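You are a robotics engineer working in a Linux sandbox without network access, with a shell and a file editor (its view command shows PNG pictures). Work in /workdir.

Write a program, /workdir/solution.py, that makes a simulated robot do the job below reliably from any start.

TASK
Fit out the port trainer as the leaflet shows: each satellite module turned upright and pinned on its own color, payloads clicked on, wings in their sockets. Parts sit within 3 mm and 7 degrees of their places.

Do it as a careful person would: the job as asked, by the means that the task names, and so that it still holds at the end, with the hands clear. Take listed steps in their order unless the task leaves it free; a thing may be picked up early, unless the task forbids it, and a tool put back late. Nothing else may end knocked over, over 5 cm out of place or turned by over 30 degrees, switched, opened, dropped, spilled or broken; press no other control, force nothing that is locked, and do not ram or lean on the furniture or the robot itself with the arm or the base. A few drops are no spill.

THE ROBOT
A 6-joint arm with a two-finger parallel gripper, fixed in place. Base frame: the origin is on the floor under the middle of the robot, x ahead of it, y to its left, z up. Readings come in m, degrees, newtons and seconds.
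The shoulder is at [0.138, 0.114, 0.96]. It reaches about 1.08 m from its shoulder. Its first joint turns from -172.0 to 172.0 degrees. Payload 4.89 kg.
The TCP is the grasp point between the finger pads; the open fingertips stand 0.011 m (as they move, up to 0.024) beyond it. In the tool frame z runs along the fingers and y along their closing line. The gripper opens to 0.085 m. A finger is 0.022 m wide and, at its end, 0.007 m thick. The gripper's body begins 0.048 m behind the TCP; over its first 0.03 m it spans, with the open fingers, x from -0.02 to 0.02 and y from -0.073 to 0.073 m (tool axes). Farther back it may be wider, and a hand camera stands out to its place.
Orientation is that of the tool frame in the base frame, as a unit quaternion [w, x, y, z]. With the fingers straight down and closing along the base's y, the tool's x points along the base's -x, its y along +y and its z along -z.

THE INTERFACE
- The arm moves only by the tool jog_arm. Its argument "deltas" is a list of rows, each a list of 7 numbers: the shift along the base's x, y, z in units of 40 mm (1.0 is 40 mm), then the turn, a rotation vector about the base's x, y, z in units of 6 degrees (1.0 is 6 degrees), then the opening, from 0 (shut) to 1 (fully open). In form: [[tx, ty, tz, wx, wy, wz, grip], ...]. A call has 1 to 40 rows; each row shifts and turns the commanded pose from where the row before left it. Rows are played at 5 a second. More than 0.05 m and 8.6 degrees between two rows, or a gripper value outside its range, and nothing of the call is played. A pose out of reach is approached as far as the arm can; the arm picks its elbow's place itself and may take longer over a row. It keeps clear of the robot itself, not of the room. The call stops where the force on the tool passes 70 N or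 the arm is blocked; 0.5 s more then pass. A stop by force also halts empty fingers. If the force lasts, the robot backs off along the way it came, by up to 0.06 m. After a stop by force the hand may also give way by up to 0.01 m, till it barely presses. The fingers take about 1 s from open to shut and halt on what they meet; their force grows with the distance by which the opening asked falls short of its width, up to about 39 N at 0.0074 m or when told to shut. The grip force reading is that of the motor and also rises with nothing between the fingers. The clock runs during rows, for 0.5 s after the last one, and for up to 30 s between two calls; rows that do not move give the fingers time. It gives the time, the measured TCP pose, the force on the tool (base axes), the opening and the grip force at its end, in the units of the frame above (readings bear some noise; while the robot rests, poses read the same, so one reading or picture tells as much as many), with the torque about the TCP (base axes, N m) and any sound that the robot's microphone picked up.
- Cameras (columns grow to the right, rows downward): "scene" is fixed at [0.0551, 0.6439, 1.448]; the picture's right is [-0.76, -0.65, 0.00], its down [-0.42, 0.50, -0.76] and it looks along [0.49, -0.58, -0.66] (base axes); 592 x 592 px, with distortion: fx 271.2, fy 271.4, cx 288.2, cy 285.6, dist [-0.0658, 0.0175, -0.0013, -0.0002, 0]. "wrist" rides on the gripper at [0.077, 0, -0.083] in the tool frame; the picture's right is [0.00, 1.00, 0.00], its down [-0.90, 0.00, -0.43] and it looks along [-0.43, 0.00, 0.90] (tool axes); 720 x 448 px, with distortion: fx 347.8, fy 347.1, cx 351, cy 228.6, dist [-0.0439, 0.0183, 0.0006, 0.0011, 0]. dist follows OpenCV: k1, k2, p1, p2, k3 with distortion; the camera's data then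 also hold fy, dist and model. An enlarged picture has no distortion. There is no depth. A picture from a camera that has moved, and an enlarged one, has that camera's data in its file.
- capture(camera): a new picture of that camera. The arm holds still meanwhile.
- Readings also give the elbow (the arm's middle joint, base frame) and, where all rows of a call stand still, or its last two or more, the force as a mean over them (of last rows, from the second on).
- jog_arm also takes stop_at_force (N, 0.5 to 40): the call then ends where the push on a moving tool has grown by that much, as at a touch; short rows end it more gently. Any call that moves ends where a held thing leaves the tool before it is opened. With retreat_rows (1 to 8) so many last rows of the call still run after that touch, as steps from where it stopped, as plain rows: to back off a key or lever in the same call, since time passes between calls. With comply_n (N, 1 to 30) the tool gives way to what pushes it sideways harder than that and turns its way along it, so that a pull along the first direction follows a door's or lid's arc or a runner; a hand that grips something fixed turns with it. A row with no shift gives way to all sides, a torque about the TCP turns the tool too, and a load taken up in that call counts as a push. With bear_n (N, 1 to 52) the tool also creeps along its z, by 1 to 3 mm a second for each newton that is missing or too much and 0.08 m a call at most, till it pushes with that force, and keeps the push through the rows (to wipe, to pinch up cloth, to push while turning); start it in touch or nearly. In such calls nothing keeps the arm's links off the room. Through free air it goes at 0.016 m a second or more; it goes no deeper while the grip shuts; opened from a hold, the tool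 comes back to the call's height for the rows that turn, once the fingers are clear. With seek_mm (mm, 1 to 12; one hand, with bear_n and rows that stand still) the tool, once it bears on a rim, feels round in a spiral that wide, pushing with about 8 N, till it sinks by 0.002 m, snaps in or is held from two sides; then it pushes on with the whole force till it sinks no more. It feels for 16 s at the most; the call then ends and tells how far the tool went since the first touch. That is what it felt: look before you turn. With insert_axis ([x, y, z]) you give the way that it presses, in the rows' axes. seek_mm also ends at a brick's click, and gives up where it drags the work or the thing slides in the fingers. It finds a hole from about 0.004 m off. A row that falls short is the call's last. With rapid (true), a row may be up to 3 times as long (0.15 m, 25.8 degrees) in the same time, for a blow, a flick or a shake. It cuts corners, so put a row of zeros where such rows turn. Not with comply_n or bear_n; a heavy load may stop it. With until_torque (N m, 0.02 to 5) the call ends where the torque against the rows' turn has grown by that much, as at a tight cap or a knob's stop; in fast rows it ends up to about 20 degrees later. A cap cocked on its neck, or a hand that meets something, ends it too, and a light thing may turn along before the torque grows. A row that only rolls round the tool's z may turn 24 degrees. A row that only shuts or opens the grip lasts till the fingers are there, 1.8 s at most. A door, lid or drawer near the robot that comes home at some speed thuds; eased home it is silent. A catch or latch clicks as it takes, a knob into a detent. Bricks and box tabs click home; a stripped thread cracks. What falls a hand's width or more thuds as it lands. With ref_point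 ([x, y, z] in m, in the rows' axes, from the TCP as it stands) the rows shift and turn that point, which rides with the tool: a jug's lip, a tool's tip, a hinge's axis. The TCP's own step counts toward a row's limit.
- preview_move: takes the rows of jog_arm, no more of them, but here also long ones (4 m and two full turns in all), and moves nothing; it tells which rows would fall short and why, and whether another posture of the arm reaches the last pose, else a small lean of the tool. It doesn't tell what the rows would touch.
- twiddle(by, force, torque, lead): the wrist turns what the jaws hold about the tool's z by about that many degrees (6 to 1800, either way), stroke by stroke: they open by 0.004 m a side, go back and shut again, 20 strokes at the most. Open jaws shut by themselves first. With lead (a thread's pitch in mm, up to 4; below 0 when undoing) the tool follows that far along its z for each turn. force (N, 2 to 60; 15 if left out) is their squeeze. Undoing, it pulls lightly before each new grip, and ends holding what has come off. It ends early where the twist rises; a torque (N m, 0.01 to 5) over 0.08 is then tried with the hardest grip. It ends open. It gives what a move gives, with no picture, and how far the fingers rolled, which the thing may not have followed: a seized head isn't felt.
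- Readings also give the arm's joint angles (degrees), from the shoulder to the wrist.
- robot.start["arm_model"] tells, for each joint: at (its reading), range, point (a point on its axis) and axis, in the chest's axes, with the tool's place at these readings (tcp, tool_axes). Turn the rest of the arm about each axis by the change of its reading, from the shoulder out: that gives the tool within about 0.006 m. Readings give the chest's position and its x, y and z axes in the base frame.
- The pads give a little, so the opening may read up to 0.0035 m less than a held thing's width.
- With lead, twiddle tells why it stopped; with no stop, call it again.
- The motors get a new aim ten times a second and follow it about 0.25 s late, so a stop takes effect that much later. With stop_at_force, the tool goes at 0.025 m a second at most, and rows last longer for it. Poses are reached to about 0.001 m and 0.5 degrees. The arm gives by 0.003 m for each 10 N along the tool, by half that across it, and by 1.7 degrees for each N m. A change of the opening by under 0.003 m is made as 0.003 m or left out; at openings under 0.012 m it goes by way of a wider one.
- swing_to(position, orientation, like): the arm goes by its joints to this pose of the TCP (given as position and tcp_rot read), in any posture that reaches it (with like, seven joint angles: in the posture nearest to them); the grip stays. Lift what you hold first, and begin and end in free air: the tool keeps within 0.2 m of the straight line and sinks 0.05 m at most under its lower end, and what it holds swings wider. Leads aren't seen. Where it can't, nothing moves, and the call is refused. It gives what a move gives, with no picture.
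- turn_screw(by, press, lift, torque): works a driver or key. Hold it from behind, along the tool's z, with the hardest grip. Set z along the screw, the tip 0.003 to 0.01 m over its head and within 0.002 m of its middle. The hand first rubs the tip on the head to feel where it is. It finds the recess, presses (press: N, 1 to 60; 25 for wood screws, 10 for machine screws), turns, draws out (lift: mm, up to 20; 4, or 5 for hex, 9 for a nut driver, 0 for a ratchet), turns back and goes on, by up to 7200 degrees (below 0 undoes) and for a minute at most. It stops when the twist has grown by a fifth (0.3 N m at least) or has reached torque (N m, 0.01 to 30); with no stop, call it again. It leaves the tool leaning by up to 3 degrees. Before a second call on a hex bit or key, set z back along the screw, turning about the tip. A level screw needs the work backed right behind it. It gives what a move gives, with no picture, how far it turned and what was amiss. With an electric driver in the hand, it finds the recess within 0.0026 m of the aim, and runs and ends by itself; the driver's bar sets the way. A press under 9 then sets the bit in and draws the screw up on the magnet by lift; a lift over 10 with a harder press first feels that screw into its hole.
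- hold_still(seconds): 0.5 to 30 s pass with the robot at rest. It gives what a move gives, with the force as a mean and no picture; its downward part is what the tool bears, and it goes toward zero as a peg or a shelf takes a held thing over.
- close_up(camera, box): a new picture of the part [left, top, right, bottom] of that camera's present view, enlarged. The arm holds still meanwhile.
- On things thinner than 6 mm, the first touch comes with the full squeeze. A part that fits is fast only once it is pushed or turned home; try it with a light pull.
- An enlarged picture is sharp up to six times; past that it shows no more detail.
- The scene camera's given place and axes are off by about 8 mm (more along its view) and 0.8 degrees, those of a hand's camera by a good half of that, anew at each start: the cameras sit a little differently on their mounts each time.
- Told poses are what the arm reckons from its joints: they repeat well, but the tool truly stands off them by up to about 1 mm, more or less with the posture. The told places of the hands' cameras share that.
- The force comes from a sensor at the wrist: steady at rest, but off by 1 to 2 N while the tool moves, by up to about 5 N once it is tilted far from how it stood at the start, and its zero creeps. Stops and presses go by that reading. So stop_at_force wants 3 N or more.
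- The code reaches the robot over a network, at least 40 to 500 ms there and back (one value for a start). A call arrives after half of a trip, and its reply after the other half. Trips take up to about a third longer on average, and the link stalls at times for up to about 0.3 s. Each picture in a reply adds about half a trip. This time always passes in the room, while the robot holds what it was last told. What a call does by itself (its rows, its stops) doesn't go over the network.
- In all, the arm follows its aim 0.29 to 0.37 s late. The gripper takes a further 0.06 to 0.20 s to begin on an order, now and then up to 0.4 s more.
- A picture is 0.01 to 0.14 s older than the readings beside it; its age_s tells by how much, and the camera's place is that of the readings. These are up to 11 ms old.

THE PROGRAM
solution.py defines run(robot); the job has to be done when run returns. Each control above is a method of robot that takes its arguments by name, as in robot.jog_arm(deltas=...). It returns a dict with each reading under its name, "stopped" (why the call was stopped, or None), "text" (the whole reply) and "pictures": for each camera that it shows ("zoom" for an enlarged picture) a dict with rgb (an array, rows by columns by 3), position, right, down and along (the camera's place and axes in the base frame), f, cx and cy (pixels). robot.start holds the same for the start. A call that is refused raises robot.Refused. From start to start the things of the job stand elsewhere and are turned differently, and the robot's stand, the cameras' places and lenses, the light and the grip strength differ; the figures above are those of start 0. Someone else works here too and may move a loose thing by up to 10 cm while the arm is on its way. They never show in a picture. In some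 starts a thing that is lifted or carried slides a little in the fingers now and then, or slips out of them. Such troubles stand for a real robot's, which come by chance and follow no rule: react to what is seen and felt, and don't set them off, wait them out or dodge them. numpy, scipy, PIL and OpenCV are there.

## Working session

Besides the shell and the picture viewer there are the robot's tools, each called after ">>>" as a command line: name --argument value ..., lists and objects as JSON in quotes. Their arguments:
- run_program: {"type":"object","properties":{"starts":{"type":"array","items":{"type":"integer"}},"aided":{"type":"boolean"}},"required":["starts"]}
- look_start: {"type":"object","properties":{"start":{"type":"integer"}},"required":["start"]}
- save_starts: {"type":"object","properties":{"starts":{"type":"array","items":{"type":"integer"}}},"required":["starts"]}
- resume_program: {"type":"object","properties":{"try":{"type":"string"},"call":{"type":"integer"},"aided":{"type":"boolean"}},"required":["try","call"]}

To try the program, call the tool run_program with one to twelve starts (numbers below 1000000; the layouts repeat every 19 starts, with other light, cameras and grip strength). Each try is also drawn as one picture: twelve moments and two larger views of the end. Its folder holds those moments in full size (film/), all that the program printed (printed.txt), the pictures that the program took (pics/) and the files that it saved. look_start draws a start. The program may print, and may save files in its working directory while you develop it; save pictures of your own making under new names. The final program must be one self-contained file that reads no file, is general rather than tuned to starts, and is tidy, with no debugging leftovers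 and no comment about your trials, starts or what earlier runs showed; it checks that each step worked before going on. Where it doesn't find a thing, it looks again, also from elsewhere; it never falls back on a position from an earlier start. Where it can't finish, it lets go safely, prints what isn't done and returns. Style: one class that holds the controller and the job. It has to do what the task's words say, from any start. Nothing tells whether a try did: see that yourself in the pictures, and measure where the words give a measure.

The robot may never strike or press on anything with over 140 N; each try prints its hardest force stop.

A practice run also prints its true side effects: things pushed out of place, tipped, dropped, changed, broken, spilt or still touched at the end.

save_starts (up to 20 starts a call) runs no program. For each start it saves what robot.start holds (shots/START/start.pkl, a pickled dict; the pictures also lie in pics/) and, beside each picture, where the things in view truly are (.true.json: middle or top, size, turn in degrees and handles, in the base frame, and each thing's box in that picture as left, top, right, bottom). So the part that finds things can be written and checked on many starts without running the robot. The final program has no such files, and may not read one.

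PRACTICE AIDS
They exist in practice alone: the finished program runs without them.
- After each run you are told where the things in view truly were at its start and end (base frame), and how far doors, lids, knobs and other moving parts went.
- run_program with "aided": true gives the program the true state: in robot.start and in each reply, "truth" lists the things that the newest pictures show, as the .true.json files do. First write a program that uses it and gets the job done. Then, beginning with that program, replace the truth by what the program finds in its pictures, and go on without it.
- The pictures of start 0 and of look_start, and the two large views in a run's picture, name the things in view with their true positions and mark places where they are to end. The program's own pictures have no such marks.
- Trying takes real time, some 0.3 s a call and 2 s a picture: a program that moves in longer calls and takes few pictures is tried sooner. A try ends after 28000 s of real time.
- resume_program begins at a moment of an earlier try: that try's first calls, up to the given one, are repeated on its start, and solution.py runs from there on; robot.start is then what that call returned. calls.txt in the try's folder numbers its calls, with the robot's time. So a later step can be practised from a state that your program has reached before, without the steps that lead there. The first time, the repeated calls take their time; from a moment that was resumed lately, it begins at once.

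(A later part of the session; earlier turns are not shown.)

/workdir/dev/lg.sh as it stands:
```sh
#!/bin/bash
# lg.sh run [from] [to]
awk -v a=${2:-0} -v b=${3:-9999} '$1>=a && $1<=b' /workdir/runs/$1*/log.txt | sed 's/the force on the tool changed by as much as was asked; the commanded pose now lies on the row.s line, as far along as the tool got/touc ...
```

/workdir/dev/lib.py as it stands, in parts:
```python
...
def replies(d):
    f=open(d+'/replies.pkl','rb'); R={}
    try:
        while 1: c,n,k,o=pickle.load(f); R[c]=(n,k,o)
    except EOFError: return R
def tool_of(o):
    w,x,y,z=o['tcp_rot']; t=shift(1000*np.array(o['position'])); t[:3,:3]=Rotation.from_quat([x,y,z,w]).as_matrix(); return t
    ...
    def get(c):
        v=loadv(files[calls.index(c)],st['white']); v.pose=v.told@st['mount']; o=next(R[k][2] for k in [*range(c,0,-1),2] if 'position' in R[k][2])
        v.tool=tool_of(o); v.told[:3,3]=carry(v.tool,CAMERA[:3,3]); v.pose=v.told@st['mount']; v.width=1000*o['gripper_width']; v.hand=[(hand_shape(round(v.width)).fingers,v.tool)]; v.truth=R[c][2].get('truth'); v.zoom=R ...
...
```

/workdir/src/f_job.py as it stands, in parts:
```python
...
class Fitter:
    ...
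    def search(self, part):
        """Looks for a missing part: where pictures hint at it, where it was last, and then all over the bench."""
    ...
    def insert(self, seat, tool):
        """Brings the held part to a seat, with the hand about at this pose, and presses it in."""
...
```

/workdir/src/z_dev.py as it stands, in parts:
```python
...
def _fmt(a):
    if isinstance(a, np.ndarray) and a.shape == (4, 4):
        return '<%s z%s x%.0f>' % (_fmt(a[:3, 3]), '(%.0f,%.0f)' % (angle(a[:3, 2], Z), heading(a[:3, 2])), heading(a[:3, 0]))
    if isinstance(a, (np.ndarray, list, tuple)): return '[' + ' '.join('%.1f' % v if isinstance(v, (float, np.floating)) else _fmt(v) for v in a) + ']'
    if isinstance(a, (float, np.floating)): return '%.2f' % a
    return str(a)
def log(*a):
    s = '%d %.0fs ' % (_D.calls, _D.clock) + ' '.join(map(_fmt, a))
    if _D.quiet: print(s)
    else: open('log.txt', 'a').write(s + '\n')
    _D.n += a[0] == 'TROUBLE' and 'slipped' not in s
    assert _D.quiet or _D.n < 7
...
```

```bash
cd /workdir && cat src/c_vision.py
```

```text
# ---------------------------------------------------------------- pictures

MAT_COLOUR = np.array([0.58, 0.78, 1.0])
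# For each paint: its hue, the leeway about that, and the saturations at which it begins to count and counts fully.
HUES = {"red": (349, 20, 0.25, 0.40), "gold": (40, 20, 0.24, 0.40), "brass": (65, 50, 0.08, 0.18),
        "green": (145, 35, 0.16, 0.30), "blue": (212, 18, 0.20, 0.34), "purple": (275, 25, 0.20, 0.32)}
ON_A_SURFACE = np.diag([10, 10, 0.7, 0.3, 0.3, 15.0])
ANYHOW = np.diag([10, 10, 10, 15, 15, 15.0])


def read_picture(data, white):
    """A picture freed of distortion and colour cast, with its camera's told pose."""
    lens = np.array([[data["f"], 0, data["cx"]], [0, data.get("fy", data["f"]), data["cy"]], [0, 0, 1]])
    rgb = np.ascontiguousarray(data["rgb"])
    if data.get("dist") is not None:
        distortion = np.asarray(data["dist"], float)
        maps = cv2.initUndistortRectifyMap(lens, distortion, None, lens, rgb.shape[1::-1], cv2.CV_32F)
        rgb = cv2.remap(rgb, *maps, cv2.INTER_CUBIC, borderMode=cv2.BORDER_REPLICATE)
    told = frame(np.asarray(data["right"]), np.asarray(data["along"]), 1000 * np.asarray(data["position"]))
    return Record(rgb=np.minimum(rgb / white, 255).astype(np.float32), white=white, lens=lens, told=told, pose=told,
                  hand=[], maps={})


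def colour_cast(rgb):
    """The colour of white, judged from the blue mat of the bench."""
    rgb = np.asarray(rgb, np.float32)
    hue, saturation, value = cv2.split(cv2.cvtColor(rgb, cv2.COLOR_RGB2HSV))
    mat = (abs(hue - 212) < 16) & (abs(saturation - 0.47) < 0.19) & (value > 70) & (value < 250)
    if mat.mean() < 0.01:
        return np.ones(3)
    white = np.median(rgb[mat] / value[mat][:, None], axis=0) / MAT_COLOUR
    return white / white.max()


def project(view, points):
    """Pixels and depths."""
    local = (np.asarray(points) - view.pose[:3, 3]) @ view.pose[:3, :3]
    depth = np.maximum(local[..., 2], 1e-3)
    return (local @ view.lens[:2].T) / depth[..., None], depth


def within(view, pixels, border=2):
    return ((pixels >= border) & (pixels <= np.array(view.rgb.shape[1::-1]) - 1 - border)).all(-1)


def box_around(view, points):
    """A part of the view, in the view's own proportions, that holds the points."""
    pixels, whole = project(view, points)[0], np.array(view.rgb.shape[1::-1])
    size = whole * min((np.ptp(pixels, axis=0) / whole).max() + 0.08, 1)
    corner = np.clip((pixels.min(0) + pixels.max(0) - size) / 2, 0, whole - size)
    return [int(value) for value in (*corner, *(corner + size))]


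def sample(image, pixels):
    pixels = np.asarray(pixels, np.float32)
    return cv2.remap(image, pixels[..., 0], pixels[..., 1], cv2.INTER_LINEAR, borderMode=cv2.BORDER_REPLICATE)


def ramp(value, zero, one):
    return np.clip((value - zero) / (one - zero), 0, 1)


def likeness(rgb, paint):
    """How well each colour suits a paint, or a blend of several, from 0 to 1."""
    if " " in paint:
        return np.minimum(sum(likeness(rgb, one) for one in paint.split()), 1)
    hue, saturation, value = cv2.split(cv2.cvtColor(np.asarray(rgb, np.float32), cv2.COLOR_RGB2HSV))
    saturation = saturation * (1 + 0.5 * ramp(rgb.min(-1), 140, 200) * ramp(value, 240, 255))
    if paint == "any":
        return np.ones_like(hue)
    if paint == "white":
        return ramp(saturation, 0.30, 0.18) * ramp(value, 70, 115)
    if paint == "glare":
        return ramp(saturation, 0.30, 0.18) * ramp(value, 200, 235)
    if paint == "steel":
        return ramp(saturation, 0.34, 0.22) * ramp(value, 45, 75)
    if paint == "black":
        return ramp(value, 115, 80) * ramp(saturation * value, 34, 20)
    if paint == "navy":
        deep = ramp(hue, 204, 214) * ramp(saturation, 0.50, 0.62)
        glossy = ramp((hue - 212) * saturation, 2.5, 4) * ramp(saturation, 0.14, 0.22)
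        return np.maximum(deep, glossy) * ramp(hue, 258, 248) * ramp(value, 15, 35)
    centre, width, pale, full = HUES[paint]
    off_hue = abs((hue - centre + 180) % 360 - 180)
    return ramp(off_hue, width + 10, width) * ramp(saturation, pale, full) * ramp(value, 12, 28)


def paint_map(view, paint):
    """The likeness of each pixel to a paint; navy is closed over the strips between a wing's cells."""
    if paint not in view.maps:
        chart = likeness(cv2.GaussianBlur(view.rgb, (0, 0), 0.8), paint)
        view.maps[paint] = cv2.morphologyEx(chart, cv2.MORPH_CLOSE, np.ones((9, 9))) if paint == "navy" else chart
    return view.maps[paint]


def visible_edges(view, form, pose, others):
    """The samples of a body's edges that show in the view, with their outward normals in the picture."""
    e, eye = form.edges, view.pose[:3, 3]
    sight = unit(carry(inverse(pose), eye) - e.at)
    left, right = (sight * e.left).sum(1), (sight * e.right).sum(1)
    outline = left * right < 0
    points = carry(pose, e.at)
    creased = e.crease & (np.minimum(left, right) > 0.1)
    index = np.flatnonzero((outline | creased) & within(view, project(view, points)[0], 4))
    index = index[~hidden([(form, pose)] + others + view.hand, eye, points[index])]
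    pixels = project(view, points[index])[0]
    tangent = unit(project(view, carry(pose, e.at[index] + 0.1 * e.along[index]))[0] - pixels)
    normal = tangent[:, ::-1] * [1, -1]
    across = np.cross(sight[index], e.along[index])
    across *= np.sign((across * (e.left + e.right)[index]).sum(1))[:, None]
    outward = project(view, carry(pose, e.at[index] + 0.1 * across))[0] - pixels
    normal *= np.where((normal * outward).sum(1) < 0, -1, 1)[:, None]
    return Record(view=view, at=e.at[index], paint=e.paint[index], outline=outline[index], pixels=pixels, normal=normal)


def trace_edges(view, form, pose, others, reach):
    """Adds to each visible edge sample the likeliest steps in colour within reach (mm) across it."""
    seen = visible_edges(view, form, pose, others)
    if len(seen.at) < 8:
        return None
    seen.scale = view.lens[0, 0] / np.median(project(view, carry(pose, seen.at))[1])
    step = max(0.5, reach * seen.scale / 24, seen.scale / 12)
    half = int(max(reach * seen.scale, 2.5) / step) + 6
    offsets = np.arange(-half, half + 1) * step
    lines = seen.pixels[:, None] + offsets[:, None] * seen.normal[:, None]
    tangent = seen.normal[:, None, ::-1] * [1, -1] * max(0.7, 0.3 * seen.scale)
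    colours = np.mean([sample(view.rgb, lines + k * tangent) for k in range(-2, 3)], axis=0)
    slope = norm(gaussian_filter1d(colours, 1.4, axis=1, order=1, mode="nearest"), axis=2)
    like = np.ones(slope.shape)
    for paint in set(seen.paint):
        like[seen.paint == paint] = likeness(colours[seen.paint == paint], paint)
    inner, outer = like[:, :-10], like[:, 10:]
    fitting = (0.1 + 0.9 * inner) * np.where(seen.outline[:, None], 1 - 0.5 * outer, 0.05 + 0.45 * outer)
    before, here, after = slope[:, 4:-6], slope[:, 5:-5], slope[:, 6:-4]
    strength = np.where((here > before) & (here >= after), fitting * here ** 2 / (here ** 2 + 16), 0)
    summit = offsets[5:-5] + step * (after - before) / np.maximum(2 * (2 * here - before - after), 1e-6)
    best = np.argsort(-strength, axis=1)[:, :4]
    seen.strength = np.take_along_axis(strength, best, 1)
    seen.offset = np.where(seen.strength > 0, np.take_along_axis(summit, best, 1), 0)
    return seen


def edge_pull(seen, pose, camera, blur):
    """For each traced sample: its place, its misfit (mm), the way that lessens it, and its weight."""
    view = Record(pose=camera, lens=seen.view.lens)
    points = carry(pose, seen.at)
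    pixels, depth = project(view, points)
    misses = (seen.offset - ((pixels - seen.pixels) * seen.normal).sum(1)[:, None]) / seen.scale
    weights = seen.strength * np.exp(-0.5 * (misses / max(blur, 0.7 / seen.scale)) ** 2)
    total = weights.sum(1)
    flat = seen.normal * view.lens[[0, 1], [0, 1]]
    way = np.column_stack([flat, -(seen.normal * (pixels - view.lens[:2, 2])).sum(1)]) / depth[:, None] / seen.scale
    return points, (weights * misses).sum(1) / (total + 1e-9), way @ camera[:3, :3].T, total / (total + 0.15)


def levers(points, way, pivot):
    """How a misfit changes with a twist (mm, degrees) about the pivot."""
    return np.hstack([way, np.radians(np.cross(points - pivot, way))])


def fit_pose(views, form, pose, freedom, others=(), reach=5.0):
    """Moves a body till its edges lie on those in the views.

    The rows of freedom are the twists about its middle that are allowed, each as large as is plausible.
    Returns the pose and the share of the outline that was matched.
    """
    start, amounts, matched = pose @ shift(form.middle), np.zeros(len(freedom)), 0.0
    for radius in [r for r in (12.0, 8.0, 5.0, 3.0, 1.8) if r < reach * 1.01] + [1.0, 0.7]:
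        traces = [t for t in (trace_edges(v, form, pose, list(others), radius) for v in views) if t]
        if not traces:
            return pose, 0.0
        for blur in radius * np.array([0.6, 0.5, 0.4, 0.33, 0.33]):
            normal, pull, outline = np.eye(len(freedom)), -amounts, []
            for seen in traces:
                points, miss, way, weight = edge_pull(seen, pose, seen.view.pose, blur)
                outline.append(weight[seen.outline])
                rows = levers(points, way, carry(pose, form.middle)) @ freedom.T
                weight = weight / (2 * max(blur, 0.7 / seen.scale)) ** 2
                normal, pull = normal + rows.T * weight @ rows, pull + rows.T @ (weight * miss)
            amounts = amounts + np.linalg.solve(normal, pull)
            pose = nudged(start, amounts @ freedom) @ shift(-form.middle)
            matched = np.mean(np.concatenate(outline + [[0]]) > 0.4)
    return pose, matched


def fit_mount(views, form, pose, mount, freedom, radii):
    """Fits a fixed body's pose together with the error in how the camera sits on its mount."""
    for radius in radii:
        for view in views:
            view.pose = view.told @ mount
        traces = [t for t in (trace_edges(v, form, pose, [], radius) for v in views) if t]
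        for blur in radius * np.array([0.6, 0.5, 0.4, 0.33, 0.33]):
            normal, pull = np.diag([1.0] * len(freedom) + [0.1] * 3 + [4.0] * 3) * blur ** 2, np.zeros(len(freedom) + 6)
            for seen in traces:
                camera = seen.view.told @ mount
                points, miss, way, weight = edge_pull(seen, pose, camera, blur)
                rows = np.hstack([levers(points, way, pose[:3, 3]) @ freedom.T,
                                  -levers(carry(inverse(camera), points), way @ camera[:3, :3], 0)])
                normal, pull = normal + rows.T * weight @ rows, pull + rows.T @ (weight * miss)
            change = np.linalg.solve(normal, pull)
            pose, mount = nudged(pose, change[:-6] @ freedom), mount @ nudged(np.eye(4), change[-6:])
    for view in views:
        view.pose = view.told @ mount
    return pose, mount


def visible_skin(view, form, pose):
    """The skin samples that a body alone would show, each weighted by how squarely it faces the camera."""
    points = carry(pose, form.skin.at)
    facing = (unit(view.pose[:3, 3] - points) * (form.skin.normal @ pose[:3, :3].T)).sum(1)
    index = np.flatnonzero((facing > 0.1) & (form.skin.paint != "any"))
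    index = index[~hidden([(form, pose)], view.pose[:3, 3], points[index])]
    return points[index], facing[index], form.skin.paint[index]


def share_shown(view, form, pose, others):
    """How much of a body the view shows; little of a flat one that is seen on edge."""
    points, facing, _ = visible_skin(view, form, pose)
    shown = within(view, project(view, points)[0]) & ~hidden(others + view.hand, view.pose[:3, 3], points)
    return facing[shown].sum() / max(facing.sum(), (form.skin.paint != "any").sum() / 5.5)


def resemblance(view, form, pose, others, slides=((0, 0),)):
    """How well a body's paints show within its outlines and end there, for each slide (pixels) of its image."""
    points, facing, paints = visible_skin(view, form, pose)
    pixels, depth = project(view, points)
    shown = within(view, pixels) & ~hidden(others + view.hand, view.pose[:3, 3], points)
    slides = np.asarray(slides)[:, None]
    if shown.sum() < 10:
        return np.zeros(len(slides))
    seen = visible_edges(view, form, pose, others)
    step = seen.normal * max(1.8 * view.lens[0, 0] / np.median(depth), 2.6)
    score, total = 0, 0
    for paint in set(paints[shown]):
        chart, area, rim = paint_map(view, paint), shown & (paints == paint), seen.outline & (seen.paint == paint)
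        glare = sample(paint_map(view, "glare"), pixels[area] + slides)
        filled = np.maximum(sample(chart, pixels[area] + slides), 0.3 * glare) @ facing[area] / facing[area].sum()
        spilt = sample(chart, (seen.pixels + step)[rim] + slides).mean(1) if rim.any() else 0.5
        weight = np.sqrt(facing[area].sum()) * (0.4 if paint in ("steel", "brass") else 1)
        score, total = score + weight * np.sqrt(0.02 + filled * (1 - 0.85 * spilt)), total + weight
    return (score / total) ** 2


def agreement(views, form, pose, others):
    """The resemblance over all views, each counting by how much of the body it shows."""
    shares = [(view, share_shown(view, form, pose, others)) for view in views]
    total = sum(share * resemblance(view, form, pose, others)[0] for view, share in shares if share > 0.15)
    return total / max(sum(share for _, share in shares if share > 0.15), 0.6)


def best_fit(views, form, starts, freedom, others, keep=3, reach=5.0, doubt=lambda pose: 0):
    """Fits a body from the most promising starting poses; returns the best score, less any doubt, and its pose."""
    if len(starts) > keep:
        starts = sorted(starts, key=lambda pose: doubt(pose) - agreement(views, form, pose, others))[:keep]
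    fits = [fit_pose(views, form, pose, freedom, others, reach) for pose in starts]
    scored = [(agreement(views, form, pose, others) * np.sqrt(matched) - doubt(pose), pose) for pose, matched in fits]
    return max(scored, key=first, default=(0.0, None))


def in_axes_of(pose, freedom):
    """Twists given in the axes of a pose, in those of the base."""
    return np.asarray(freedom) @ np.kron(np.eye(2), pose[:3, :3].T)


def blobs(view, paint, known):
    """The middles (pixels) and areas of the patches of a paint that the known bodies do not explain."""
    explained = np.zeros(view.rgb.shape[:2], np.uint8)
    for form, pose in known + view.hand:
        for s in form.solids:
            pixels, depth = project(view, carry(pose, s.corners))
            if paint in s.paint and depth.min() > 10:
                cv2.fillConvexPoly(explained, cv2.convexHull(pixels.round().astype(np.int32)), 1)
    patches = cv2.morphologyEx((paint_map(view, paint) > 0.5).astype(np.uint8), cv2.MORPH_OPEN, np.ones((3, 3)))
    patches &= 1 - cv2.dilate(explained, np.ones((5, 5)))
    _, _, stats, middles = cv2.connectedComponentsWithStats(patches, connectivity=4)
    return list(zip(middles[1:], stats[1:, cv2.CC_STAT_AREA]))


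def ray_at_height(view, pixel, height):
    ray = view.pose[:3, :3] @ np.linalg.solve(view.lens, [*pixel, 1])
    return view.pose[:3, 3] + ray * (height - view.pose[2, 3]) / min(ray[2], -1e-3)


def guess_poses(view, form, paints, rests, known, plausible):
    """Poses in which a body would account for a patch of one of its paints, the likeliest first.

    The rests are poses at the right height; plausible tells whether one of them can be at a place.
    """
    guesses = []
    slides = np.array(list(product((0, -1, 1, -2, 2), repeat=2)), float)
    for paint in paints:
        for (pixel, area), rest in product(blobs(view, paint, known), rests):
            middle = carry(rest, form.middle)
            place = ray_at_height(view, pixel, middle[2])
            pose, scale = shift(place - middle) @ rest, view.lens[0, 0] / project(view, place)[1]
            size = area / (scale * form.grain) ** 2
            if not 0.015 < size / (form.skin.paint == paint).sum() < 0.9 or not plausible(pose):
                continue
            points, facing, kinds = visible_skin(view, form, pose)
            facing = facing * (kinds == paint)
            if not 0.3 * facing.sum() < size < 2 * facing.sum():
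                continue
            middle = facing @ points / facing.sum()
            pose = shift(ray_at_height(view, pixel, middle[2]) - middle) @ pose
            spread = slides * scale * np.clip(form.radius / 15, 1.5, 8)
            scores = resemblance(view, form, pose, [], spread)
            before, after = (ray_at_height(view, pixel + slide, middle[2]) for slide in (0, spread[scores.argmax()]))
            guesses.append((scores.max(), shift(after - before) @ pose))
    return sorted(guesses, key=first, reverse=True)


def guess_leaflet(views, trainer):
    """The pose of the leaflet behind the trainer, from its white lower edge on the mat, and how plain that edge is."""
    along = np.linspace(-200, 200, 16)
    paper = [(-90, y, 10) for y in along] + [(x, y, 1.4 * (x + 97)) for x in (-84, -76, -68) for y in (-203, 203)]
    mat = [(-104, y, 0) for y in along] + [(x, y, 0) for x in (-96, -90, -84) for y in (-226, 226)]
    places = carry(trainer, list(product(range(200, 450, 6), range(-400, 401, 12), [0])))
    guesses = []
    for yaw in range(-45, 46, 3):
        points = places[:, None] + carry(turn(Z, yaw), paper + mat)
        scores = 0
        for view in views:
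            pixels = project(view, points)[0]
            whiteness = (sample(paint_map(view, "white") - paint_map(view, "blue"), pixels)) * within(view, pixels)
            contrast = np.minimum(whiteness[:, :len(paper)], -whiteness[:, len(paper):])
            scores = scores + contrast.clip(0).mean(1) / len(views)
        guesses.append((scores.max(), shift(places[scores.argmax()]) @ turn(Z, yaw)))
    return max(guesses, key=first)
```

```bash
cd /workdir && python - <<'E'
import sys; sys.path.insert(0,'dev')
from lib import *
R=replies('runs/016_start34')
for n in (134,137,196,200,204,313,317):
    o=R[n][2]
    t=next(R[k][2] for k in range(n,0,-1) if 'position' in R[k][2]); T=tool_of(t)
    for th in o.get('truth') or []:
        if 'pin' in th['name'] and norm(np.array(th['centre'])*1000-T[:3,3])<60: print(n,{k:v for k,v in th.items() if k not in('box',)}, _fmt(T))
for n in (138,139,140,141,142,197,198,201,202,205,206,207,208,209):
    print(n,_fmt(tool_of(R[n][2])))
E
grep -n "pin" runs/016_start34/log.txt | grep -E "plan|check" | cut -c1-100; cat dev/replay.py
```

```text
77:113 315s plan green pin 8.10 lean 105 16 0 [-19.0 27.0 130.4 171.8 85.1 -18.4] [-3.3 32.9 103.9 1
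83:126 354s plan green pin 2.13 lean 90 16 43 [-3.7 26.7 116.6 134.4 90.6 -3.7] [-2.2 38.0 87.5 125.
98:152 406s check green pin 0.04 [0.1 -0.5 0.0]
106:172 479s plan green pin 8.25 lean -105 16 0 [-8.3 39.9 98.6 144.1 76.1 -67.9] [23.6 42.7 92.2 13
112:185 518s plan green pin 2.24 lean 100 16 43 [25.4 42.3 91.7 132.5 71.1 85.1] [1.6 39.2 85.8 124.
140:219 596s check green pin 0.04 [0.0 -0.7 0.0]
142:226 612s plan green pin 2.36 lean 100 16 43 [-9.9 42.5 89.4 129.8 80.2 77.4] [1.6 39.2 85.8 124.
154:251 670s check green pin 0.98 [0.3 0.1 0.3]
155:251 670s plan blue pin 8.19 lean 105 16 0 [-23.2 27.1 130.0 171.1 84.2 -21.9] [-28.1 51.2 68.5 9
161:264 705s plan blue pin 2.18 lean 90 16 43 [-27.9 43.4 85.1 119.5 89.7 2.0] [19.9 49.6 65.8 115.4
175:289 763s check blue pin 0.99 [0.0 0.8 0.3]
176:289 763s plan gold pin 8.04 lean 105 16 0 [-27.5 27.3 129.2 170.1 83.1 -26.4] [-28.1 51.2 68.5 9
182:302 801s plan gold pin 2.02 lean 90 16 43 [-27.9 43.4 85.1 119.5 89.7 2.0] [4.5 26.9 106.9 133.9
203:331 861s check gold pin 0.04 [0.1 -0.6 0.0]
205:338 876s plan gold pin 7.46 lean -90 16 0 [2.9 30.0 114.1 144.1 90.0 -28.6] [29.2 42.2 90.3 132.
211:351 911s plan gold pin 2.13 lean 90 16 43 [29.2 42.2 90.3 132.4 81.0 89.2] [4.5 26.9 106.9 133.9
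240:385 986s check gold pin 0.02 [0.1 -0.4 0.0]
242:392 1002s plan gold pin 2.74 lean 100 16 43 [0.1 28.0 123.3 159.9 84.9 149.5] [6.3 30.7 98.2 119
254:417 1062s check gold pin 0.98 [0.4 0.5 0.3]
255:417 1062s plan purple pin 8.09 lean 105 16 0 [-31.4 27.7 127.7 168.3 82.2 -30.6] [-28.1 51.2 68.
261:430 1095s plan purple pin 2.04 lean 90 16 43 [-27.9 43.4 85.1 119.5 89.7 2.0] [17.7 33.0 96.5 12
281:458 1156s check purple pin 1.00 [0.5 1.1 0.3]
349:561 1370s check purple pin 0.85 [0.5 0.3 0.1]
350:561 1370s check gold pin 0.92 [0.8 0.2 0.2]
351:561 1370s check blue pin 0.94 [0.7 0.2 0.2]
352:561 1370s check green pin 0.90 [0.7 0.4 0.2]
exec(open('/workdir/dev/lib.py').read())
class Replay:
    """Plays a run's replies back to the Fitter"""
    Refused=KeyError
    def __init__(s,d):
        s.R=replies(d); s.c=0; s.files=[f for f in sorted(glob.glob(d+'/pics/*.png')) if not os.path.basename(f).startswith('000')]
        s.calls=[c for c in s.R if s.R[c][0] in('capture','close_up')]
        n=int(d.split('start')[-1]); p=f'/workdir/shots/{n}/start.pkl'
        s.start=pickle.load(open(p if os.path.exists(p) else f'/workdir/shots/{n%19}/start.pkl','rb'))
        s.start['pictures']={k:s.pic(f'{d}/pics/000_{k}.png') for k in('scene','wrist')}
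    def pic(s,p):
        c=json.load(open(p[:-4]+'.json')); c['rgb']=cv2.imread(p)[:,:,::-1].copy(); return c
    def __getattr__(s,name):
        def call(**k):
            s.c+=1; _D.calls=s.c; n,_,o=s.R[s.c]; assert n==name,(s.c,n,name); o=dict(o)
            if s.c in s.calls: o['pictures']={'wrist' if n=='capture' else 'zoom':s.pic(s.files[s.calls.index(s.c)])}
            return o
        return callTraceback (most recent call last):
  File "<stdin>", line 8, in <module>
NameError: name '_fmt' is not defined
```

```bash
cd /workdir && python - <<'E'
exec(open('dev/lib.py').read())
R=replies('runs/016_start34')
for n in (134,137,196,200,204,313,317):
    o=R[n][2]
    t=next(R[k][2] for k in range(n,0,-1) if 'position' in R[k][2]); T=tool_of(t)
    for th in o.get('truth') or []:
        if 'pin' in th['name'] and norm(np.array(th['centre'])*1000-T[:3,3])<60: print(n,{k:v for k,v in th.items() if k not in('box',)}, _fmt(T))
for n in (138,139,140,141,142,197,198,201,202,205,206,207,208,209):
    print(n,_fmt(tool_of(R[n][2])))
E
W=110 dev/lg.sh 016_start34 228 251;  W=110 dev/lg.sh 016_start34 353 385
```

```text
134 {'name': 'lock pin', 'centre': [0.745, 0.057, 0.829], 'size': [0.016, 0.016, 0.059], 'yaw': -1.0, 'tilt': 99, 'foot_top_z': [0.815, 0.842]} <[745.5 31.1 845.6] z(180,-90) x-90>
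137 {'name': 'lock pin', 'centre': [0.745, 0.096, 0.809], 'size': [0.016, 0.016, 0.059], 'yaw': -1.0, 'tilt': 99, 'foot_top_z': [0.796, 0.823]} <[745.0 70.2 826.3] z(180,63) x-90>
196 {'name': 'lock pin', 'centre': [0.746, 0.095, 0.81], 'size': [0.016, 0.016, 0.059], 'yaw': -5.0, 'tilt': 97, 'foot_top_z': [0.796, 0.825]} <[746.3 73.3 830.0] z(168,-89) x-89>
200 {'name': 'lock pin', 'centre': [0.745, 0.096, 0.811], 'size': [0.016, 0.016, 0.059], 'yaw': -3.0, 'tilt': 95, 'foot_top_z': [0.797, 0.825]} <[745.2 74.7 830.9] z(166,-90) x-89>
204 {'name': 'lock pin', 'centre': [0.746, 0.095, 0.809], 'size': [0.016, 0.016, 0.059], 'yaw': -2.0, 'tilt': 94, 'foot_top_z': [0.796, 0.822]} <[745.9 75.3 829.9] z(165,-89) x-90>
313 {'name': 'lock pin', 'centre': [0.612, 0.172, 0.81], 'size': [0.016, 0.016, 0.059], 'yaw': -63.0, 'tilt': 100, 'foot_top_z': [0.796, 0.824]} <[590.2 159.3 827.7] z(179,6) x-151>
317 {'name': 'lock pin', 'centre': [0.612, 0.172, 0.809], 'size': [0.016, 0.016, 0.059], 'yaw': -61.0, 'tilt': 97, 'foot_top_z': [0.797, 0.822]} <[591.5 159.9 828.4] z(178,-144) x-150>
138 <[746.2 78.6 827.2] z(180,63) x-90>
139 <[746.1 89.6 828.3] z(179,56) x-90>
140 <[745.7 91.9 827.1] z(180,-72) x-90>
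141 <[746.0 95.6 826.2] z(180,-0) x-90>
142 <[746.1 101.9 826.8] z(179,63) x-90>
197 <[745.9 84.4 829.7] z(166,-89) x-89>
198 <[745.9 90.0 830.9] z(166,-89) x-90>
201 <[746.5 84.3 829.5] z(165,-90) x-89>
202 <[745.9 90.5 829.9] z(165,-89) x-90>
205 <[745.4 83.9 830.8] z(167,-90) x-90>
206 <[745.5 94.0 832.5] z(167,-90) x-89>
207 <[745.7 95.7 832.1] z(167,-87) x-90>
208 <[745.1 97.5 830.9] z(167,-90) x-90>
209 <[746.2 110.9 832.3] z(168,-88) x-90>
229 623s pick green pin 0.84 [0.2 0 -0.4 0 0 0.2] <[749.9 57.2 748.3] z(90,93) x-162>
231 628s reached [0 0.6 -0.2 0 0.1 0.3]
232 630s width 15.50
235 639s load green pin 0.80 [-0.5 0 -0.2 0 -0.3 0.1] 15.50
238 643s load green pin 0.70 [-0.1 0.2 0.5 0 0 0] 15.50
238 643s host 0.72 [0.3 0.5 0.2 0 0 0]
239 645s   gap 47 6 47.66
240 648s   gap 37 8 36.76
241 651s   gap 20 12 19.46
248 666s    reply stopped in row 12: touch [] [-0.2 -2.2 -0.9]
248 666s pushed [0.4 0.1 -0.3 -0.1 -0.1 -0.1]
251 670s check green pin 0.98 [0.3 0.1 0.3]
251 670s plan blue pin 8.19 lean 105 16 0 [-23.2 27.1 130.0 171.1 84.2 -21.9] [-28.1 51.2 68.5 95.8 89.2 1.7]
353 919s pick gold pin 0.78 [-0.9 0.9 -0.5 -0.1 -0.1 0.5] <[564.0 479.1 749.9] z(81,120) x120>
355 924s reached [0.7 -0.1 0.5 0 -0.1 0.2]
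356 926s width 15.50
359 932s load gold pin 0.72 [-1.0 1.1 1.4 0 -2.2 -0.6] 15.50
359 932s load again 0.74 [-1.2 1.1 1.8 0 -0.9 -0.7]
362 938s load gold pin 0.73 [-0.6 -0.2 0.8 -0.1 -3.2 0.2] 15.50
362 938s load again 0.75 [-0.7 -0.1 1.0 -0.1 -0.1 0.2]
362 938s host 0.65 [0.1 0.1 0.4 0 0 0]
363 941s   gap 47 6 46.96
364 944s    reply stopped in row 10: touch [] [-1.5 -1.1 -1.4]
364 944s   gap 37 8 41.23
366 946s load gold pin 0.69 [-0.2 -0.2 -0.2 -0.1 -1.0 -0.1] 15.50
366 946s load again 0.69 [-0.2 -0.2 -0.2 -0.1 -1.0 -0.1]
366 946s host 0.63 [0.5 0.1 0.4 0 0 0]
367 949s   gap 47 6 47.28
368 952s    reply stopped in row 11: touch [] [-1.5 -1.5 -0.6]
368 952s   gap 37 8 41.22
370 953s load gold pin 0.67 [0.1 0.3 0.1 0 -0.7 0.3] 15.50
370 953s load again 0.69 [0 0.3 0.3 0 -0.2 0.4]
370 953s host 0.72 [0.2 0.4 0.4 0 0 0]
371 957s   gap 47 6 46.66
372 959s   gap 37 8 38.16
373 962s    reply stopped in row 7: touch [] [-0.5 -0.1 -1.0]
373 962s   gap 20 12 34.52
374 964s    reply stopped in row 9: touch [] [-0.6 -0.7 -1.3]
374 964s   gap 20 20 30.42
375 966s   gap 20 28 22.68
382 982s pushed [7.7 3.9 0.4 -0.3 -0.1 0.2]
385 986s check gold pin 0.02 [0.1 -0.4 0]
```

```bash
cd /workdir && python - <<'E'
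exec(open('dev/lib.py').read())
import collections,re
for d in sorted(glob.glob('runs/01[346]_start*')):
    R=replies(d); c=collections.Counter()
    L=open(d+'/log.txt').read().split('\n')
    out=[]
    for l in L:
        m=re.match(r'(\d+) \d+s pick \w+ pin .*<\[(\S+) (\S+) (\S+)\] z\((\d+),',l)
        if m and float(m[4])<752 and int(m[5])<100:
            p=np.array([float(m[i]) for i in (2,3,4)])
            th=[t for t in R[int(m[1])][2].get('truth') or [] if 'pin' in t['name'] and norm(np.array(t['centre'])*1000-p)<30]
            out.append(f"{m[5]}/{th[0].get('tilt') if th else '?'}")
    esc=sum(1 for l in L if re.search(r'gap 20 2\d',l)); rej=sum(1 for l in L if (m:=re.search(r'gap 37 8 (\S+)',l)) and float(m[1])>40.5)
    print(d[5:],' '.join(out),'esc',esc,'rej',rej)
E
```

```text
013_start10  esc 0 rej 0
013_start11  esc 0 rej 0
013_start12  esc 0 rej 0
013_start13  esc 0 rej 0
013_start14 81/90 esc 0 rej 0
013_start15 81/90 esc 0 rej 0
013_start16 81/90 esc 0 rej 0
013_start5  esc 0 rej 0
013_start6  esc 0 rej 0
013_start7  esc 0 rej 0
013_start8  esc 0 rej 0
013_start9  esc 0 rej 0
014_start17  esc 0 rej 0
014_start18  esc 0 rej 0
014_start19  esc 0 rej 0
014_start20 81/90 esc 0 rej 0
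014_start22  esc 0 rej 0
014_start23  esc 0 rej 0
014_start24  esc 0 rej 0
014_start25  esc 0 rej 0
014_start28  esc 0 rej 0
014_start31  esc 0 rej 0
014_start33  esc 0 rej 0
014_start37  esc 0 rej 0
016_start22  esc 0 rej 0
016_start26  esc 0 rej 0
016_start27  esc 0 rej 0
016_start29  esc 0 rej 0
016_start30  esc 0 rej 0
016_start32  esc 0 rej 0
016_start34 81/90 90/90 81/90 90/90 81/90 81/90 90/90 81/90 90/90 81/90 esc 7 rej 6
016_start35  esc 0 rej 0
016_start36 81/90 esc 0 rej 0
016_start40  esc 0 rej 0
016_start44  esc 0 rej 0
016_start63  esc 0 rej 0
```

```bash
cd /workdir && ls dev && cat src/a_geom.py | sed -n 1,232p
```

```text
base.py
build.sh
cal.pkl
ed.py
lg.sh
lib.py
mont.py
odd.py
old_survey.py
ov.py
replay.py
slips.py
t_22.py
t_cal.py
t_det.py
t_dish.py
t_dish2.py
t_drop.py
t_flip.py
t_gl.py
t_l.py
t_lf.py
t_look.py
t_low.py
t_plan.py
t_tel.py
t_w.py
tri.py
"""Fits out the port trainer as its leaflet shows: modules, pins, payloads and wings, in that order.

Each thing is found by fitting a model of its shape and paints to pictures from the hand's camera. For each part a
hold is chosen that suits both where it lies and where it goes; if there is none, the part is set down and gripped
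anew. The held part is sighted over its seat, felt in and looked at. One that was moved or slipped is sought again.

Lengths are in mm and angles in degrees; a pose is a 4 x 4 matrix, and a body is a pair of a shape and its pose.
"""
from contextlib import suppress
from functools import lru_cache
from itertools import product
from operator import attrgetter, itemgetter
from types import SimpleNamespace as Record

import cv2
import numpy as np
from numpy.linalg import norm
from scipy.ndimage import gaussian_filter1d
from scipy.spatial import ConvexHull
from scipy.spatial.distance import cdist
from scipy.spatial.transform import Rotation

X, Y, Z = np.eye(3)
CUBE = np.array(list(product((-1, 1), repeat=3)))
NOTHING = np.empty((0, 3))
first, cost_of = itemgetter(0), attrgetter("cost")


# ---------------------------------------------------------------- poses

def shift(*xyz):
    pose = np.eye(4)
    pose[:3, 3] = np.ravel(xyz)
    return pose


def turn(axis, degrees):
    pose = np.eye(4)
    pose[:3, :3] = cv2.Rodrigues(np.radians(np.asarray(axis, float) * degrees))[0]
    return pose


def frame(x, z, origin=(0, 0, 0)):
    """The pose with this z axis whose x axis is nearest to x."""
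    z = unit(z)
    x = unit(x - z * (x @ z))
    pose = shift(origin)
    pose[:3, :3] = np.column_stack([x, np.cross(z, x), z])
    return pose


def unit(v):
    return v / np.maximum(norm(v, axis=-1, keepdims=True), 1e-12)


def inverse(pose):
    out = np.eye(4)
    out[:3, :3] = pose[:3, :3].T
    out[:3, 3] = -pose[:3, 3] @ pose[:3, :3]
    return out


def carry(pose, points):
    return np.asarray(points) @ pose[:3, :3].T + pose[:3, 3]


def nudged(pose, twist):
    """The pose shifted by twist[:3] and turned about its own origin by twist[3:]."""
    out = turn(twist[3:], 1) @ pose
    out[:3, 3] = pose[:3, 3] + twist[:3]
    return out


def twist_to(start, goal):
    spin = Rotation.from_matrix(goal[:3, :3] @ start[:3, :3].T).as_rotvec(degrees=True)
    return np.concatenate([goal[:3, 3] - start[:3, 3], spin])


def line(start, goal, pace, swing=8.0):
    """Poses from start (left out) to goal, at most pace mm and swing degrees apart."""
    twist = twist_to(start, goal)
    count = int(max(norm(twist[:3]) / pace, norm(twist[3:]) / swing)) + 1
    return [nudged(start, twist * k / count) for k in range(1, count + 1)]


def distance(a, b):
    return norm(a[:3, 3] - b[:3, 3])


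def angle(a, b):
    return np.degrees(np.arccos(np.clip(unit(a) @ unit(b), -1, 1)))


def heading(v):
    return np.degrees(np.arctan2(v[1], v[0]))


# ---------------------------------------------------------------- shapes, built of convex solids

def solid(points, paint, pose=None, face=None):
    """The hull of the points. With face, only the outline of the side that looks that way counts."""
    points = np.asarray(points, float)
    if pose is not None:
        points = carry(pose, points)
        face = None if face is None else pose[:3, :3] @ face
    hull = ConvexHull(points)
    normals = hull.equations[:, :3]
    edges = []
    for i, (corners, neighbours) in enumerate(zip(hull.simplices, hull.neighbors)):
        for k, j in enumerate(neighbours):
            wanted = face is None or max(normals[i] @ face, normals[j] @ face) > 0.99
            if i < j and wanted and normals[i] @ normals[j] < 0.9999:
                edges.append((points[corners[k - 1]], points[corners[k - 2]], normals[i], normals[j]))
    planes = hull.equations[np.unique(hull.equations.round(4) + 0.0, axis=0, return_index=True)[1]]
    corners = points[hull.vertices]
    middle = (corners.min(0) + corners.max(0)) / 2
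    return Record(paint=paint, planes=planes, edges=edges, corners=corners, middle=middle,
                  radius=norm(corners - middle, axis=1).max(), triangles=points[hull.simplices], normals=normals,
                  flat=face is not None, detail=1)


def span(size):
    return (-size / 2, size / 2) if np.isscalar(size) else size


def box(x, y, z, paint, pose=None, face=None):
    """Each of x, y and z is a pair of bounds, or a size about zero."""
    return solid(list(product(span(x), span(y), span(z))), paint, pose, face)


def rounded_box(x, y, z, radius, paint):
    arc = [(np.cos(a), np.sin(a)) for a in np.radians([0, 22.5, 45, 67.5, 90])]
    ball = radius * np.array([np.roll([c, s, 0], k) for c, s in arc for k in range(3)])
    bounds = np.array([span(x), span(y), span(z)])
    core = np.ptp(bounds, axis=1) / 2 - radius
    return solid(np.vstack([bounds.mean(1) + signs * (core + ball) for signs in product((-1, 1), repeat=3)]), paint)


def lathe(profile, paint, pose=None, sides=24, face=None):
    """A body of revolution about z; the profile lists (radius, z)."""
    angles = np.arange(sides) * 2 * np.pi / sides
    return solid([(r * np.cos(a), r * np.sin(a), z) for r, z in profile for a in angles], paint, pose, face)


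def disc(radius, z, paint, pose=None, sides=24, way=1):
    return lathe([(radius, z), (radius, z + 0.05 * way)], paint, pose, sides, Z * way)


def shape(solids, pitch=1.5, grain=2.5):
    """Solids with samples along their edges (every pitch) and over their skin (every grain)."""
    rows, paints = [], []
    for s in solids:
        for a, b, left, right in s.edges:
            length = norm(b - a)
            count = max(round(length * s.detail / pitch), int(length * s.detail > 0.5))
            rows += [(a + (b - a) * (k + 0.5) / count, (b - a) / length, left, right) for k in range(count)]
            paints += [s.paint] * count
    at, along, left, right = np.array(rows).transpose(1, 0, 2)
    edges = Record(at=at, along=along, left=left, right=right, paint=np.array(paints),
                   crease=(left * right).sum(1) < 0.75)
    skin = []
    for s in solids:
        sides = s.triangles[:, 1:] - s.triangles[:, :1]
        area = np.cumsum(norm(np.cross(sides[:, 0], sides[:, 1]), axis=1)) / 2
        marks = np.arange(grain ** 2 / 2, area[-1], grain ** 2)
        which = np.searchsorted(area, marks)
        uv = np.arange(1, len(marks) + 1)[:, None] * [0.7548777, 0.5698403] % 1
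        uv = np.where(uv.sum(1, keepdims=True) > 1, 1 - uv, uv)
        spots = s.triangles[which, 0] + np.einsum("nk,nkd->nd", uv, sides[which])
        outside = gap_to(solids, spots + 0.03 * s.normals[which]) > 0
        skin += [(p, n, s.paint) for p, n in zip(spots[outside], s.normals[which][outside])]
    spots, normals, paints = map(np.array, zip(*skin))
    corners = np.vstack([s.corners for s in solids])
    middle = (corners.min(0) + corners.max(0)) / 2
    return Record(solids=solids, bulk=[s for s in solids if not s.flat], edges=edges, grain=grain,
                  skin=Record(at=spots, normal=normals, paint=paints), corners=corners[ConvexHull(corners).vertices],
                  probes=np.vstack([corners, at, spots]), middle=middle, extent=np.ptp(corners, axis=0),
                  radius=norm(corners - middle, axis=1).max())


def gap_to(solids, points):
    """A lower bound on each point's distance from the solids; below zero inside them."""
    gap = np.full(len(points), np.inf)
    for s in solids:
        gap = np.minimum(gap, (points @ s.planes[:, :3].T + s.planes[:, 3]).max(1))
    return gap


def gap_within(form, pose, points, margins, limit):
    """The least gap between a body and balls about the points, as far as it is under the limit."""
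    offsets = points - carry(pose, form.middle)
    near = np.einsum("nd,nd->n", offsets, offsets) < (form.radius + margins + max(limit, 0)) ** 2
    if not near.any():
        return limit
    points, margins = carry(inverse(pose), points[near]), margins[near]
    near = (abs(points - form.middle) - form.extent / 2).max(1) - margins < limit
    points, margins = points[near], margins[near]
    gaps = gap_to(form.bulk, points)
    large = (margins > 10) & (gaps > 0) & (gaps - margins < limit)
    if large.any():
        gaps[large] = cdist(points[large], form.probes).min(1)
    return (gaps - margins).min(initial=limit)


def apart(form, pose, bodies, gap=-3.5):
    """Whether a shape at this pose keeps this gap from the bodies."""
    points = carry(pose, form.skin.at[::5])
    return all(gap_within(*body, points, np.zeros(len(points)), gap + 1) > gap for body in bodies)


def hidden(bodies, eye, points, slack=0.3):
    """Which points the bodies, given as (shape, pose), hide from the eye."""
    blocked = np.zeros(len(points), bool)
    for form, pose in bodies:
        back = inverse(pose)
        start = carry(back, eye)
        rays = carry(back, points) - start
        reach = norm(rays, axis=1)
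        rays = rays / reach[:, None]
        for s in [form] + form.solids:
            to_middle = s.middle - start
            near = np.flatnonzero(~blocked & (to_middle @ to_middle - (rays @ to_middle) ** 2 < s.radius ** 2))
            if s is form and not len(near):
                break
            if s is form or not len(near):
                continue
            slope = rays[near] @ s.planes[:, :3].T
            crossing = -(s.planes[:, :3] @ start + s.planes[:, 3] + 0.01) / np.where(abs(slope) < 1e-9, 1e-9, slope)
            enters = np.where(slope < -1e-9, crossing, 0).max(1)
            leaves = np.where(slope < -1e-9, np.inf, crossing).min(1)
            blocked[near] = (enters < leaves) & (enters < reach[near] - slack)
    return blocked
```

```bash
cd /workdir && cat src/d_arm.py; sed -n 280,297p src/f_job.py; cat dev/ed.py
```

```text
# ---------------------------------------------------------------- the arm and the hand

SHOULDER = np.array([60.0, 0, 960])
UPPER_ARM, FOREARM, SIDE_STEP, WRIST_LINK, TOOL_LENGTH = 425, 392, 134, 100, 242
JOINT_RANGE = np.array([[-165, 165], [-90, 108], [7, 162], [-60, 265], [20, 160], [-172, 172]])
ARM_RADIUS = 46
FULL_OPENING = 85
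CAMERA = frame(Y, np.array([-0.431, 0, 0.902]), (77, 0, -83))
DOWN = frame(-X, -Z)


def arm_at(joints):
    """The tool's pose at these joint angles, and points along the core of the forearm and wrist."""
    base, shoulder, elbow, pitch, swivel, roll = joints
    bend = shift(SHOULDER) @ turn(Z, base) @ turn(Y, shoulder) @ shift(0, 0, UPPER_ARM) @ turn(Y, elbow)
    wrist = bend @ shift(0, SIDE_STEP, FOREARM) @ turn(Y, -pitch)
    tool = wrist @ shift(WRIST_LINK, 0, 0) @ turn(X, 90 - swivel) @ DOWN @ turn(Z, roll) @ shift(0, 0, TOOL_LENGTH)
    core = [carry(bend, np.outer(np.linspace(0, FOREARM, 12), Z)), carry(wrist, np.outer(range(-150, 1, 25), Y)),
            carry(wrist, np.outer(range(-20, 101, 20), X)), carry(tool, np.outer(range(-265, -200, 20), Z))]
    return tool, np.vstack(core)


def joints_for(tool):
    """The joint angles that give this pose in the elbow-up posture, or None."""
    wrist = tool[:3, 3] - TOOL_LENGTH * tool[:3, 2] - SHOULDER
    base = heading(wrist) - np.degrees(np.arcsin(SIDE_STEP / max(np.hypot(*wrist[:2]), SIDE_STEP)))
    plane = turn(Z, base)[:3, :3]
    wrist, x, z = wrist @ plane, tool[:3, 0] @ plane, tool[:3, 2] @ plane
    link = unit(np.array([-z[2], 0, z[0]]))
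    out, _, up = wrist - WRIST_LINK * link
    cosine = (out ** 2 + up ** 2 - UPPER_ARM ** 2 - FOREARM ** 2) / (2 * UPPER_ARM * FOREARM)
    elbow = np.arccos(min(max(cosine, -1), 1))
    shoulder = np.arctan2(out, up) - np.arctan2(FOREARM * np.sin(elbow), UPPER_ARM + FOREARM * cosine)
    pitch = shoulder + elbow - np.arctan2(-link[2], link[0])
    roll = np.arctan2(link @ (tool[:3, 1] @ plane), -link @ x)
    joints = np.array([base, *np.degrees([shoulder, elbow, pitch, np.arccos(min(max(z[1], -1), 1)), roll])])
    return joints if ((JOINT_RANGE[:, 0] <= joints) & (joints <= JOINT_RANGE[:, 1])).all() else None


def in_reach(pose):
    return 300 < pose[0, 3] < 1100


def awkwardness(tool):
    """A cost for working at this pose: it grows with the tool's tilt and near the ends of the joints' ranges."""
    joints = joints_for(tool) if tool[2, 2] < -0.2 else None
    if joints is None:
        return np.inf
    spare = abs(JOINT_RANGE - joints[:, None]).min(1)
    if spare.min() < 4:
        return np.inf
    return 1.5 * (1 + tool[2, 2]) + 0.4 * (joints[5] / 170) ** 2 + ramp(spare, 16, 4).sum()


def sweep(start, goal, arc, pace):
    """Poses at half pace from start to goal, the tool turning as it would if each joint moved evenly.

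    With arc 0 the TCP goes straight, with 1 as the joints would take it. Empty where an end is out of reach.
    """
    begin, end = joints_for(start), joints_for(goal)
    if begin is None or end is None:
        return []
    count = 2
    while True:
        poses = [start]
        times = np.linspace(0, 1, 2 * count + 1)[1:-1]
        for share in (times + np.sin(times * np.pi / 2) ** 2) / 2:
            pose = arm_at(begin + share * (end - begin))[0]
            pose[:3, 3] = arc * pose[:3, 3] + (1 - arc) * (start + share * (goal - start))[:3, 3]
            poses.append(pose)
        poses.append(goal)
        steps = np.array([twist_to(a, b) for a, b in zip(poses[::2], poses[2::2])])
        excess = max(norm(steps[:, :3], axis=1).max() / pace, norm(steps[:, 3:], axis=1).max() / 8.2)
        if excess <= 1:
            return poses[1:]
        count = int(count * excess) + 1


def standoff(tool):
    """Where the hand waits before it reaches for this pose."""
    return tool @ shift(0, 0, -68 / max(-tool[2, 2], 0.5))


def fingertip(opening):
    """How far the fingertips stand beyond the TCP."""
    return np.sqrt(57.15 ** 2 - (opening / 2 - 5.2) ** 2) - 32.4


@lru_cache(maxsize=None)
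def hand_shape(opening):
    """The gripper with its camera; .fingers is the part that the camera can see."""
    tip, half = fingertip(opening), opening / 2

    def link(width, side, *pivots):
        ring = [(7 * np.cos(a), 7 * np.sin(a)) for a in np.radians(range(0, 360, 45))]
        return solid([(x, side * (y + dy), z + dz) for x in span(width) for y, z in pivots for dy, dz in ring], "black")

    palm = [(x, y * side, z) for x in (-16, 16) for side in (-1, 1) for y, z in ((20, -48), (43, -85), (38, -98))]
    body = [lathe([(38, -205), (38, -98)], "black", sides=12), box((-56, -30), 28, (-121, -82), "black"),
            solid(palm, "black"), box(28, 28, (-30, -1), "black", CAMERA), box(12, (0, 55), (-22, -8), "black", CAMERA)]
    fingers = []
    for side in (-1, 1):
        knuckle, outer_knuckle = (half + 7.5, tip - 44.5), (half + 26, tip - 51)
        pad = [(x * way, side * y, z) for way in (-1, 1) for y in (half, half + 7)
               for x, z in ((11, tip - 37.5), (11, tip - 1), (10, tip))]
        fingers += [solid(pad, "black"),
                    box(15, (side * (half + 7), side * (half + 14.5)), (tip - 48, tip - 6), "black"),
                    link(38, side, knuckle, (12.7, -77)), link(28, side, knuckle, outer_knuckle),
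                    link(28, side, outer_knuckle, (57 + 0.11 * opening, -65 - 0.27 * opening))]
    form = shape(body + fingers, 5.0, 7.0)
    form.fingers = Record(solids=fingers, middle=form.middle, radius=form.radius)
    form.allowance = 3 * ramp(form.probes[:, 2], tip - 15, tip - 60)
    return form
                middle = carry(pose, form.middle)
                return (self.on_bench(middle) and self.over_deck(middle) == (lowest(pose) > DECK / 2)
                        and not hidden(self.furniture[:1], view.pose[:3, 3], middle[None])[0])

            for score, pose in guess_poses(view, form, part.paints, rests, others, plausible)[:8]:
                sight = view.pose[:3, 3] - carry(pose, form.middle)
                starts += [shift(sight * rise / sight[2]) @ pose for rise in rises if score > 0.25]
        freedom, slack, keep, reach = (ANYHOW, 7, 8, 8) if askew else (ON_A_SURFACE, 3, 3, 5)
        starts = [pose for pose in starts if lowest(pose) > -8 and apart(form, shift(0, 0, slack) @ pose, others)]
        return best_fit(views, form, starts, freedom, others, keep, reach)

    def locked(self, part):
        return any(other.fitted and other.after is part for other in self.parts)

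    def right_way_round(self, part, views, score, pose):
        """The score and the pose, or those of a flipped pose that suits the views better."""
        if pose is None or self.locked(part) or part in self.kit.wings and pose[2, 2] > 0.7:
            return score, pose
import re
class Ed:
    def __init__(s,name):
        import glob; s.p=glob.glob(f'/workdir/src/{name}*.py')[0]; s.t=open(s.p).read()
    def save(s): open(s.p,'w').write(s.t); return s
    def rep(s,a,b,n=1):
        assert s.t.count(a)==n or (n==0 and a in s.t),(s.p,s.t.count(a),a)
        s.t=s.t.replace(a,b); return s.save()
    def fn(s,name,new):
        m=re.search(r'^( *)def '+name+r'\(',s.t,re.M); assert m,name
        ind=len(m.group(1)); L=s.t[m.start():].split('\n'); k=1
        while k<len(L) and (not L[k].strip() or len(L[k])-len(L[k].lstrip())>ind): k+=1
        while not L[k-1].strip(): k-=1
        new=new.strip('\n')
        s.t=s.t[:m.start()]+(new+'\n'+'\n'.join(L[k:]) if new else '\n'.join(L[k:]).lstrip('\n')); return s.save()
```

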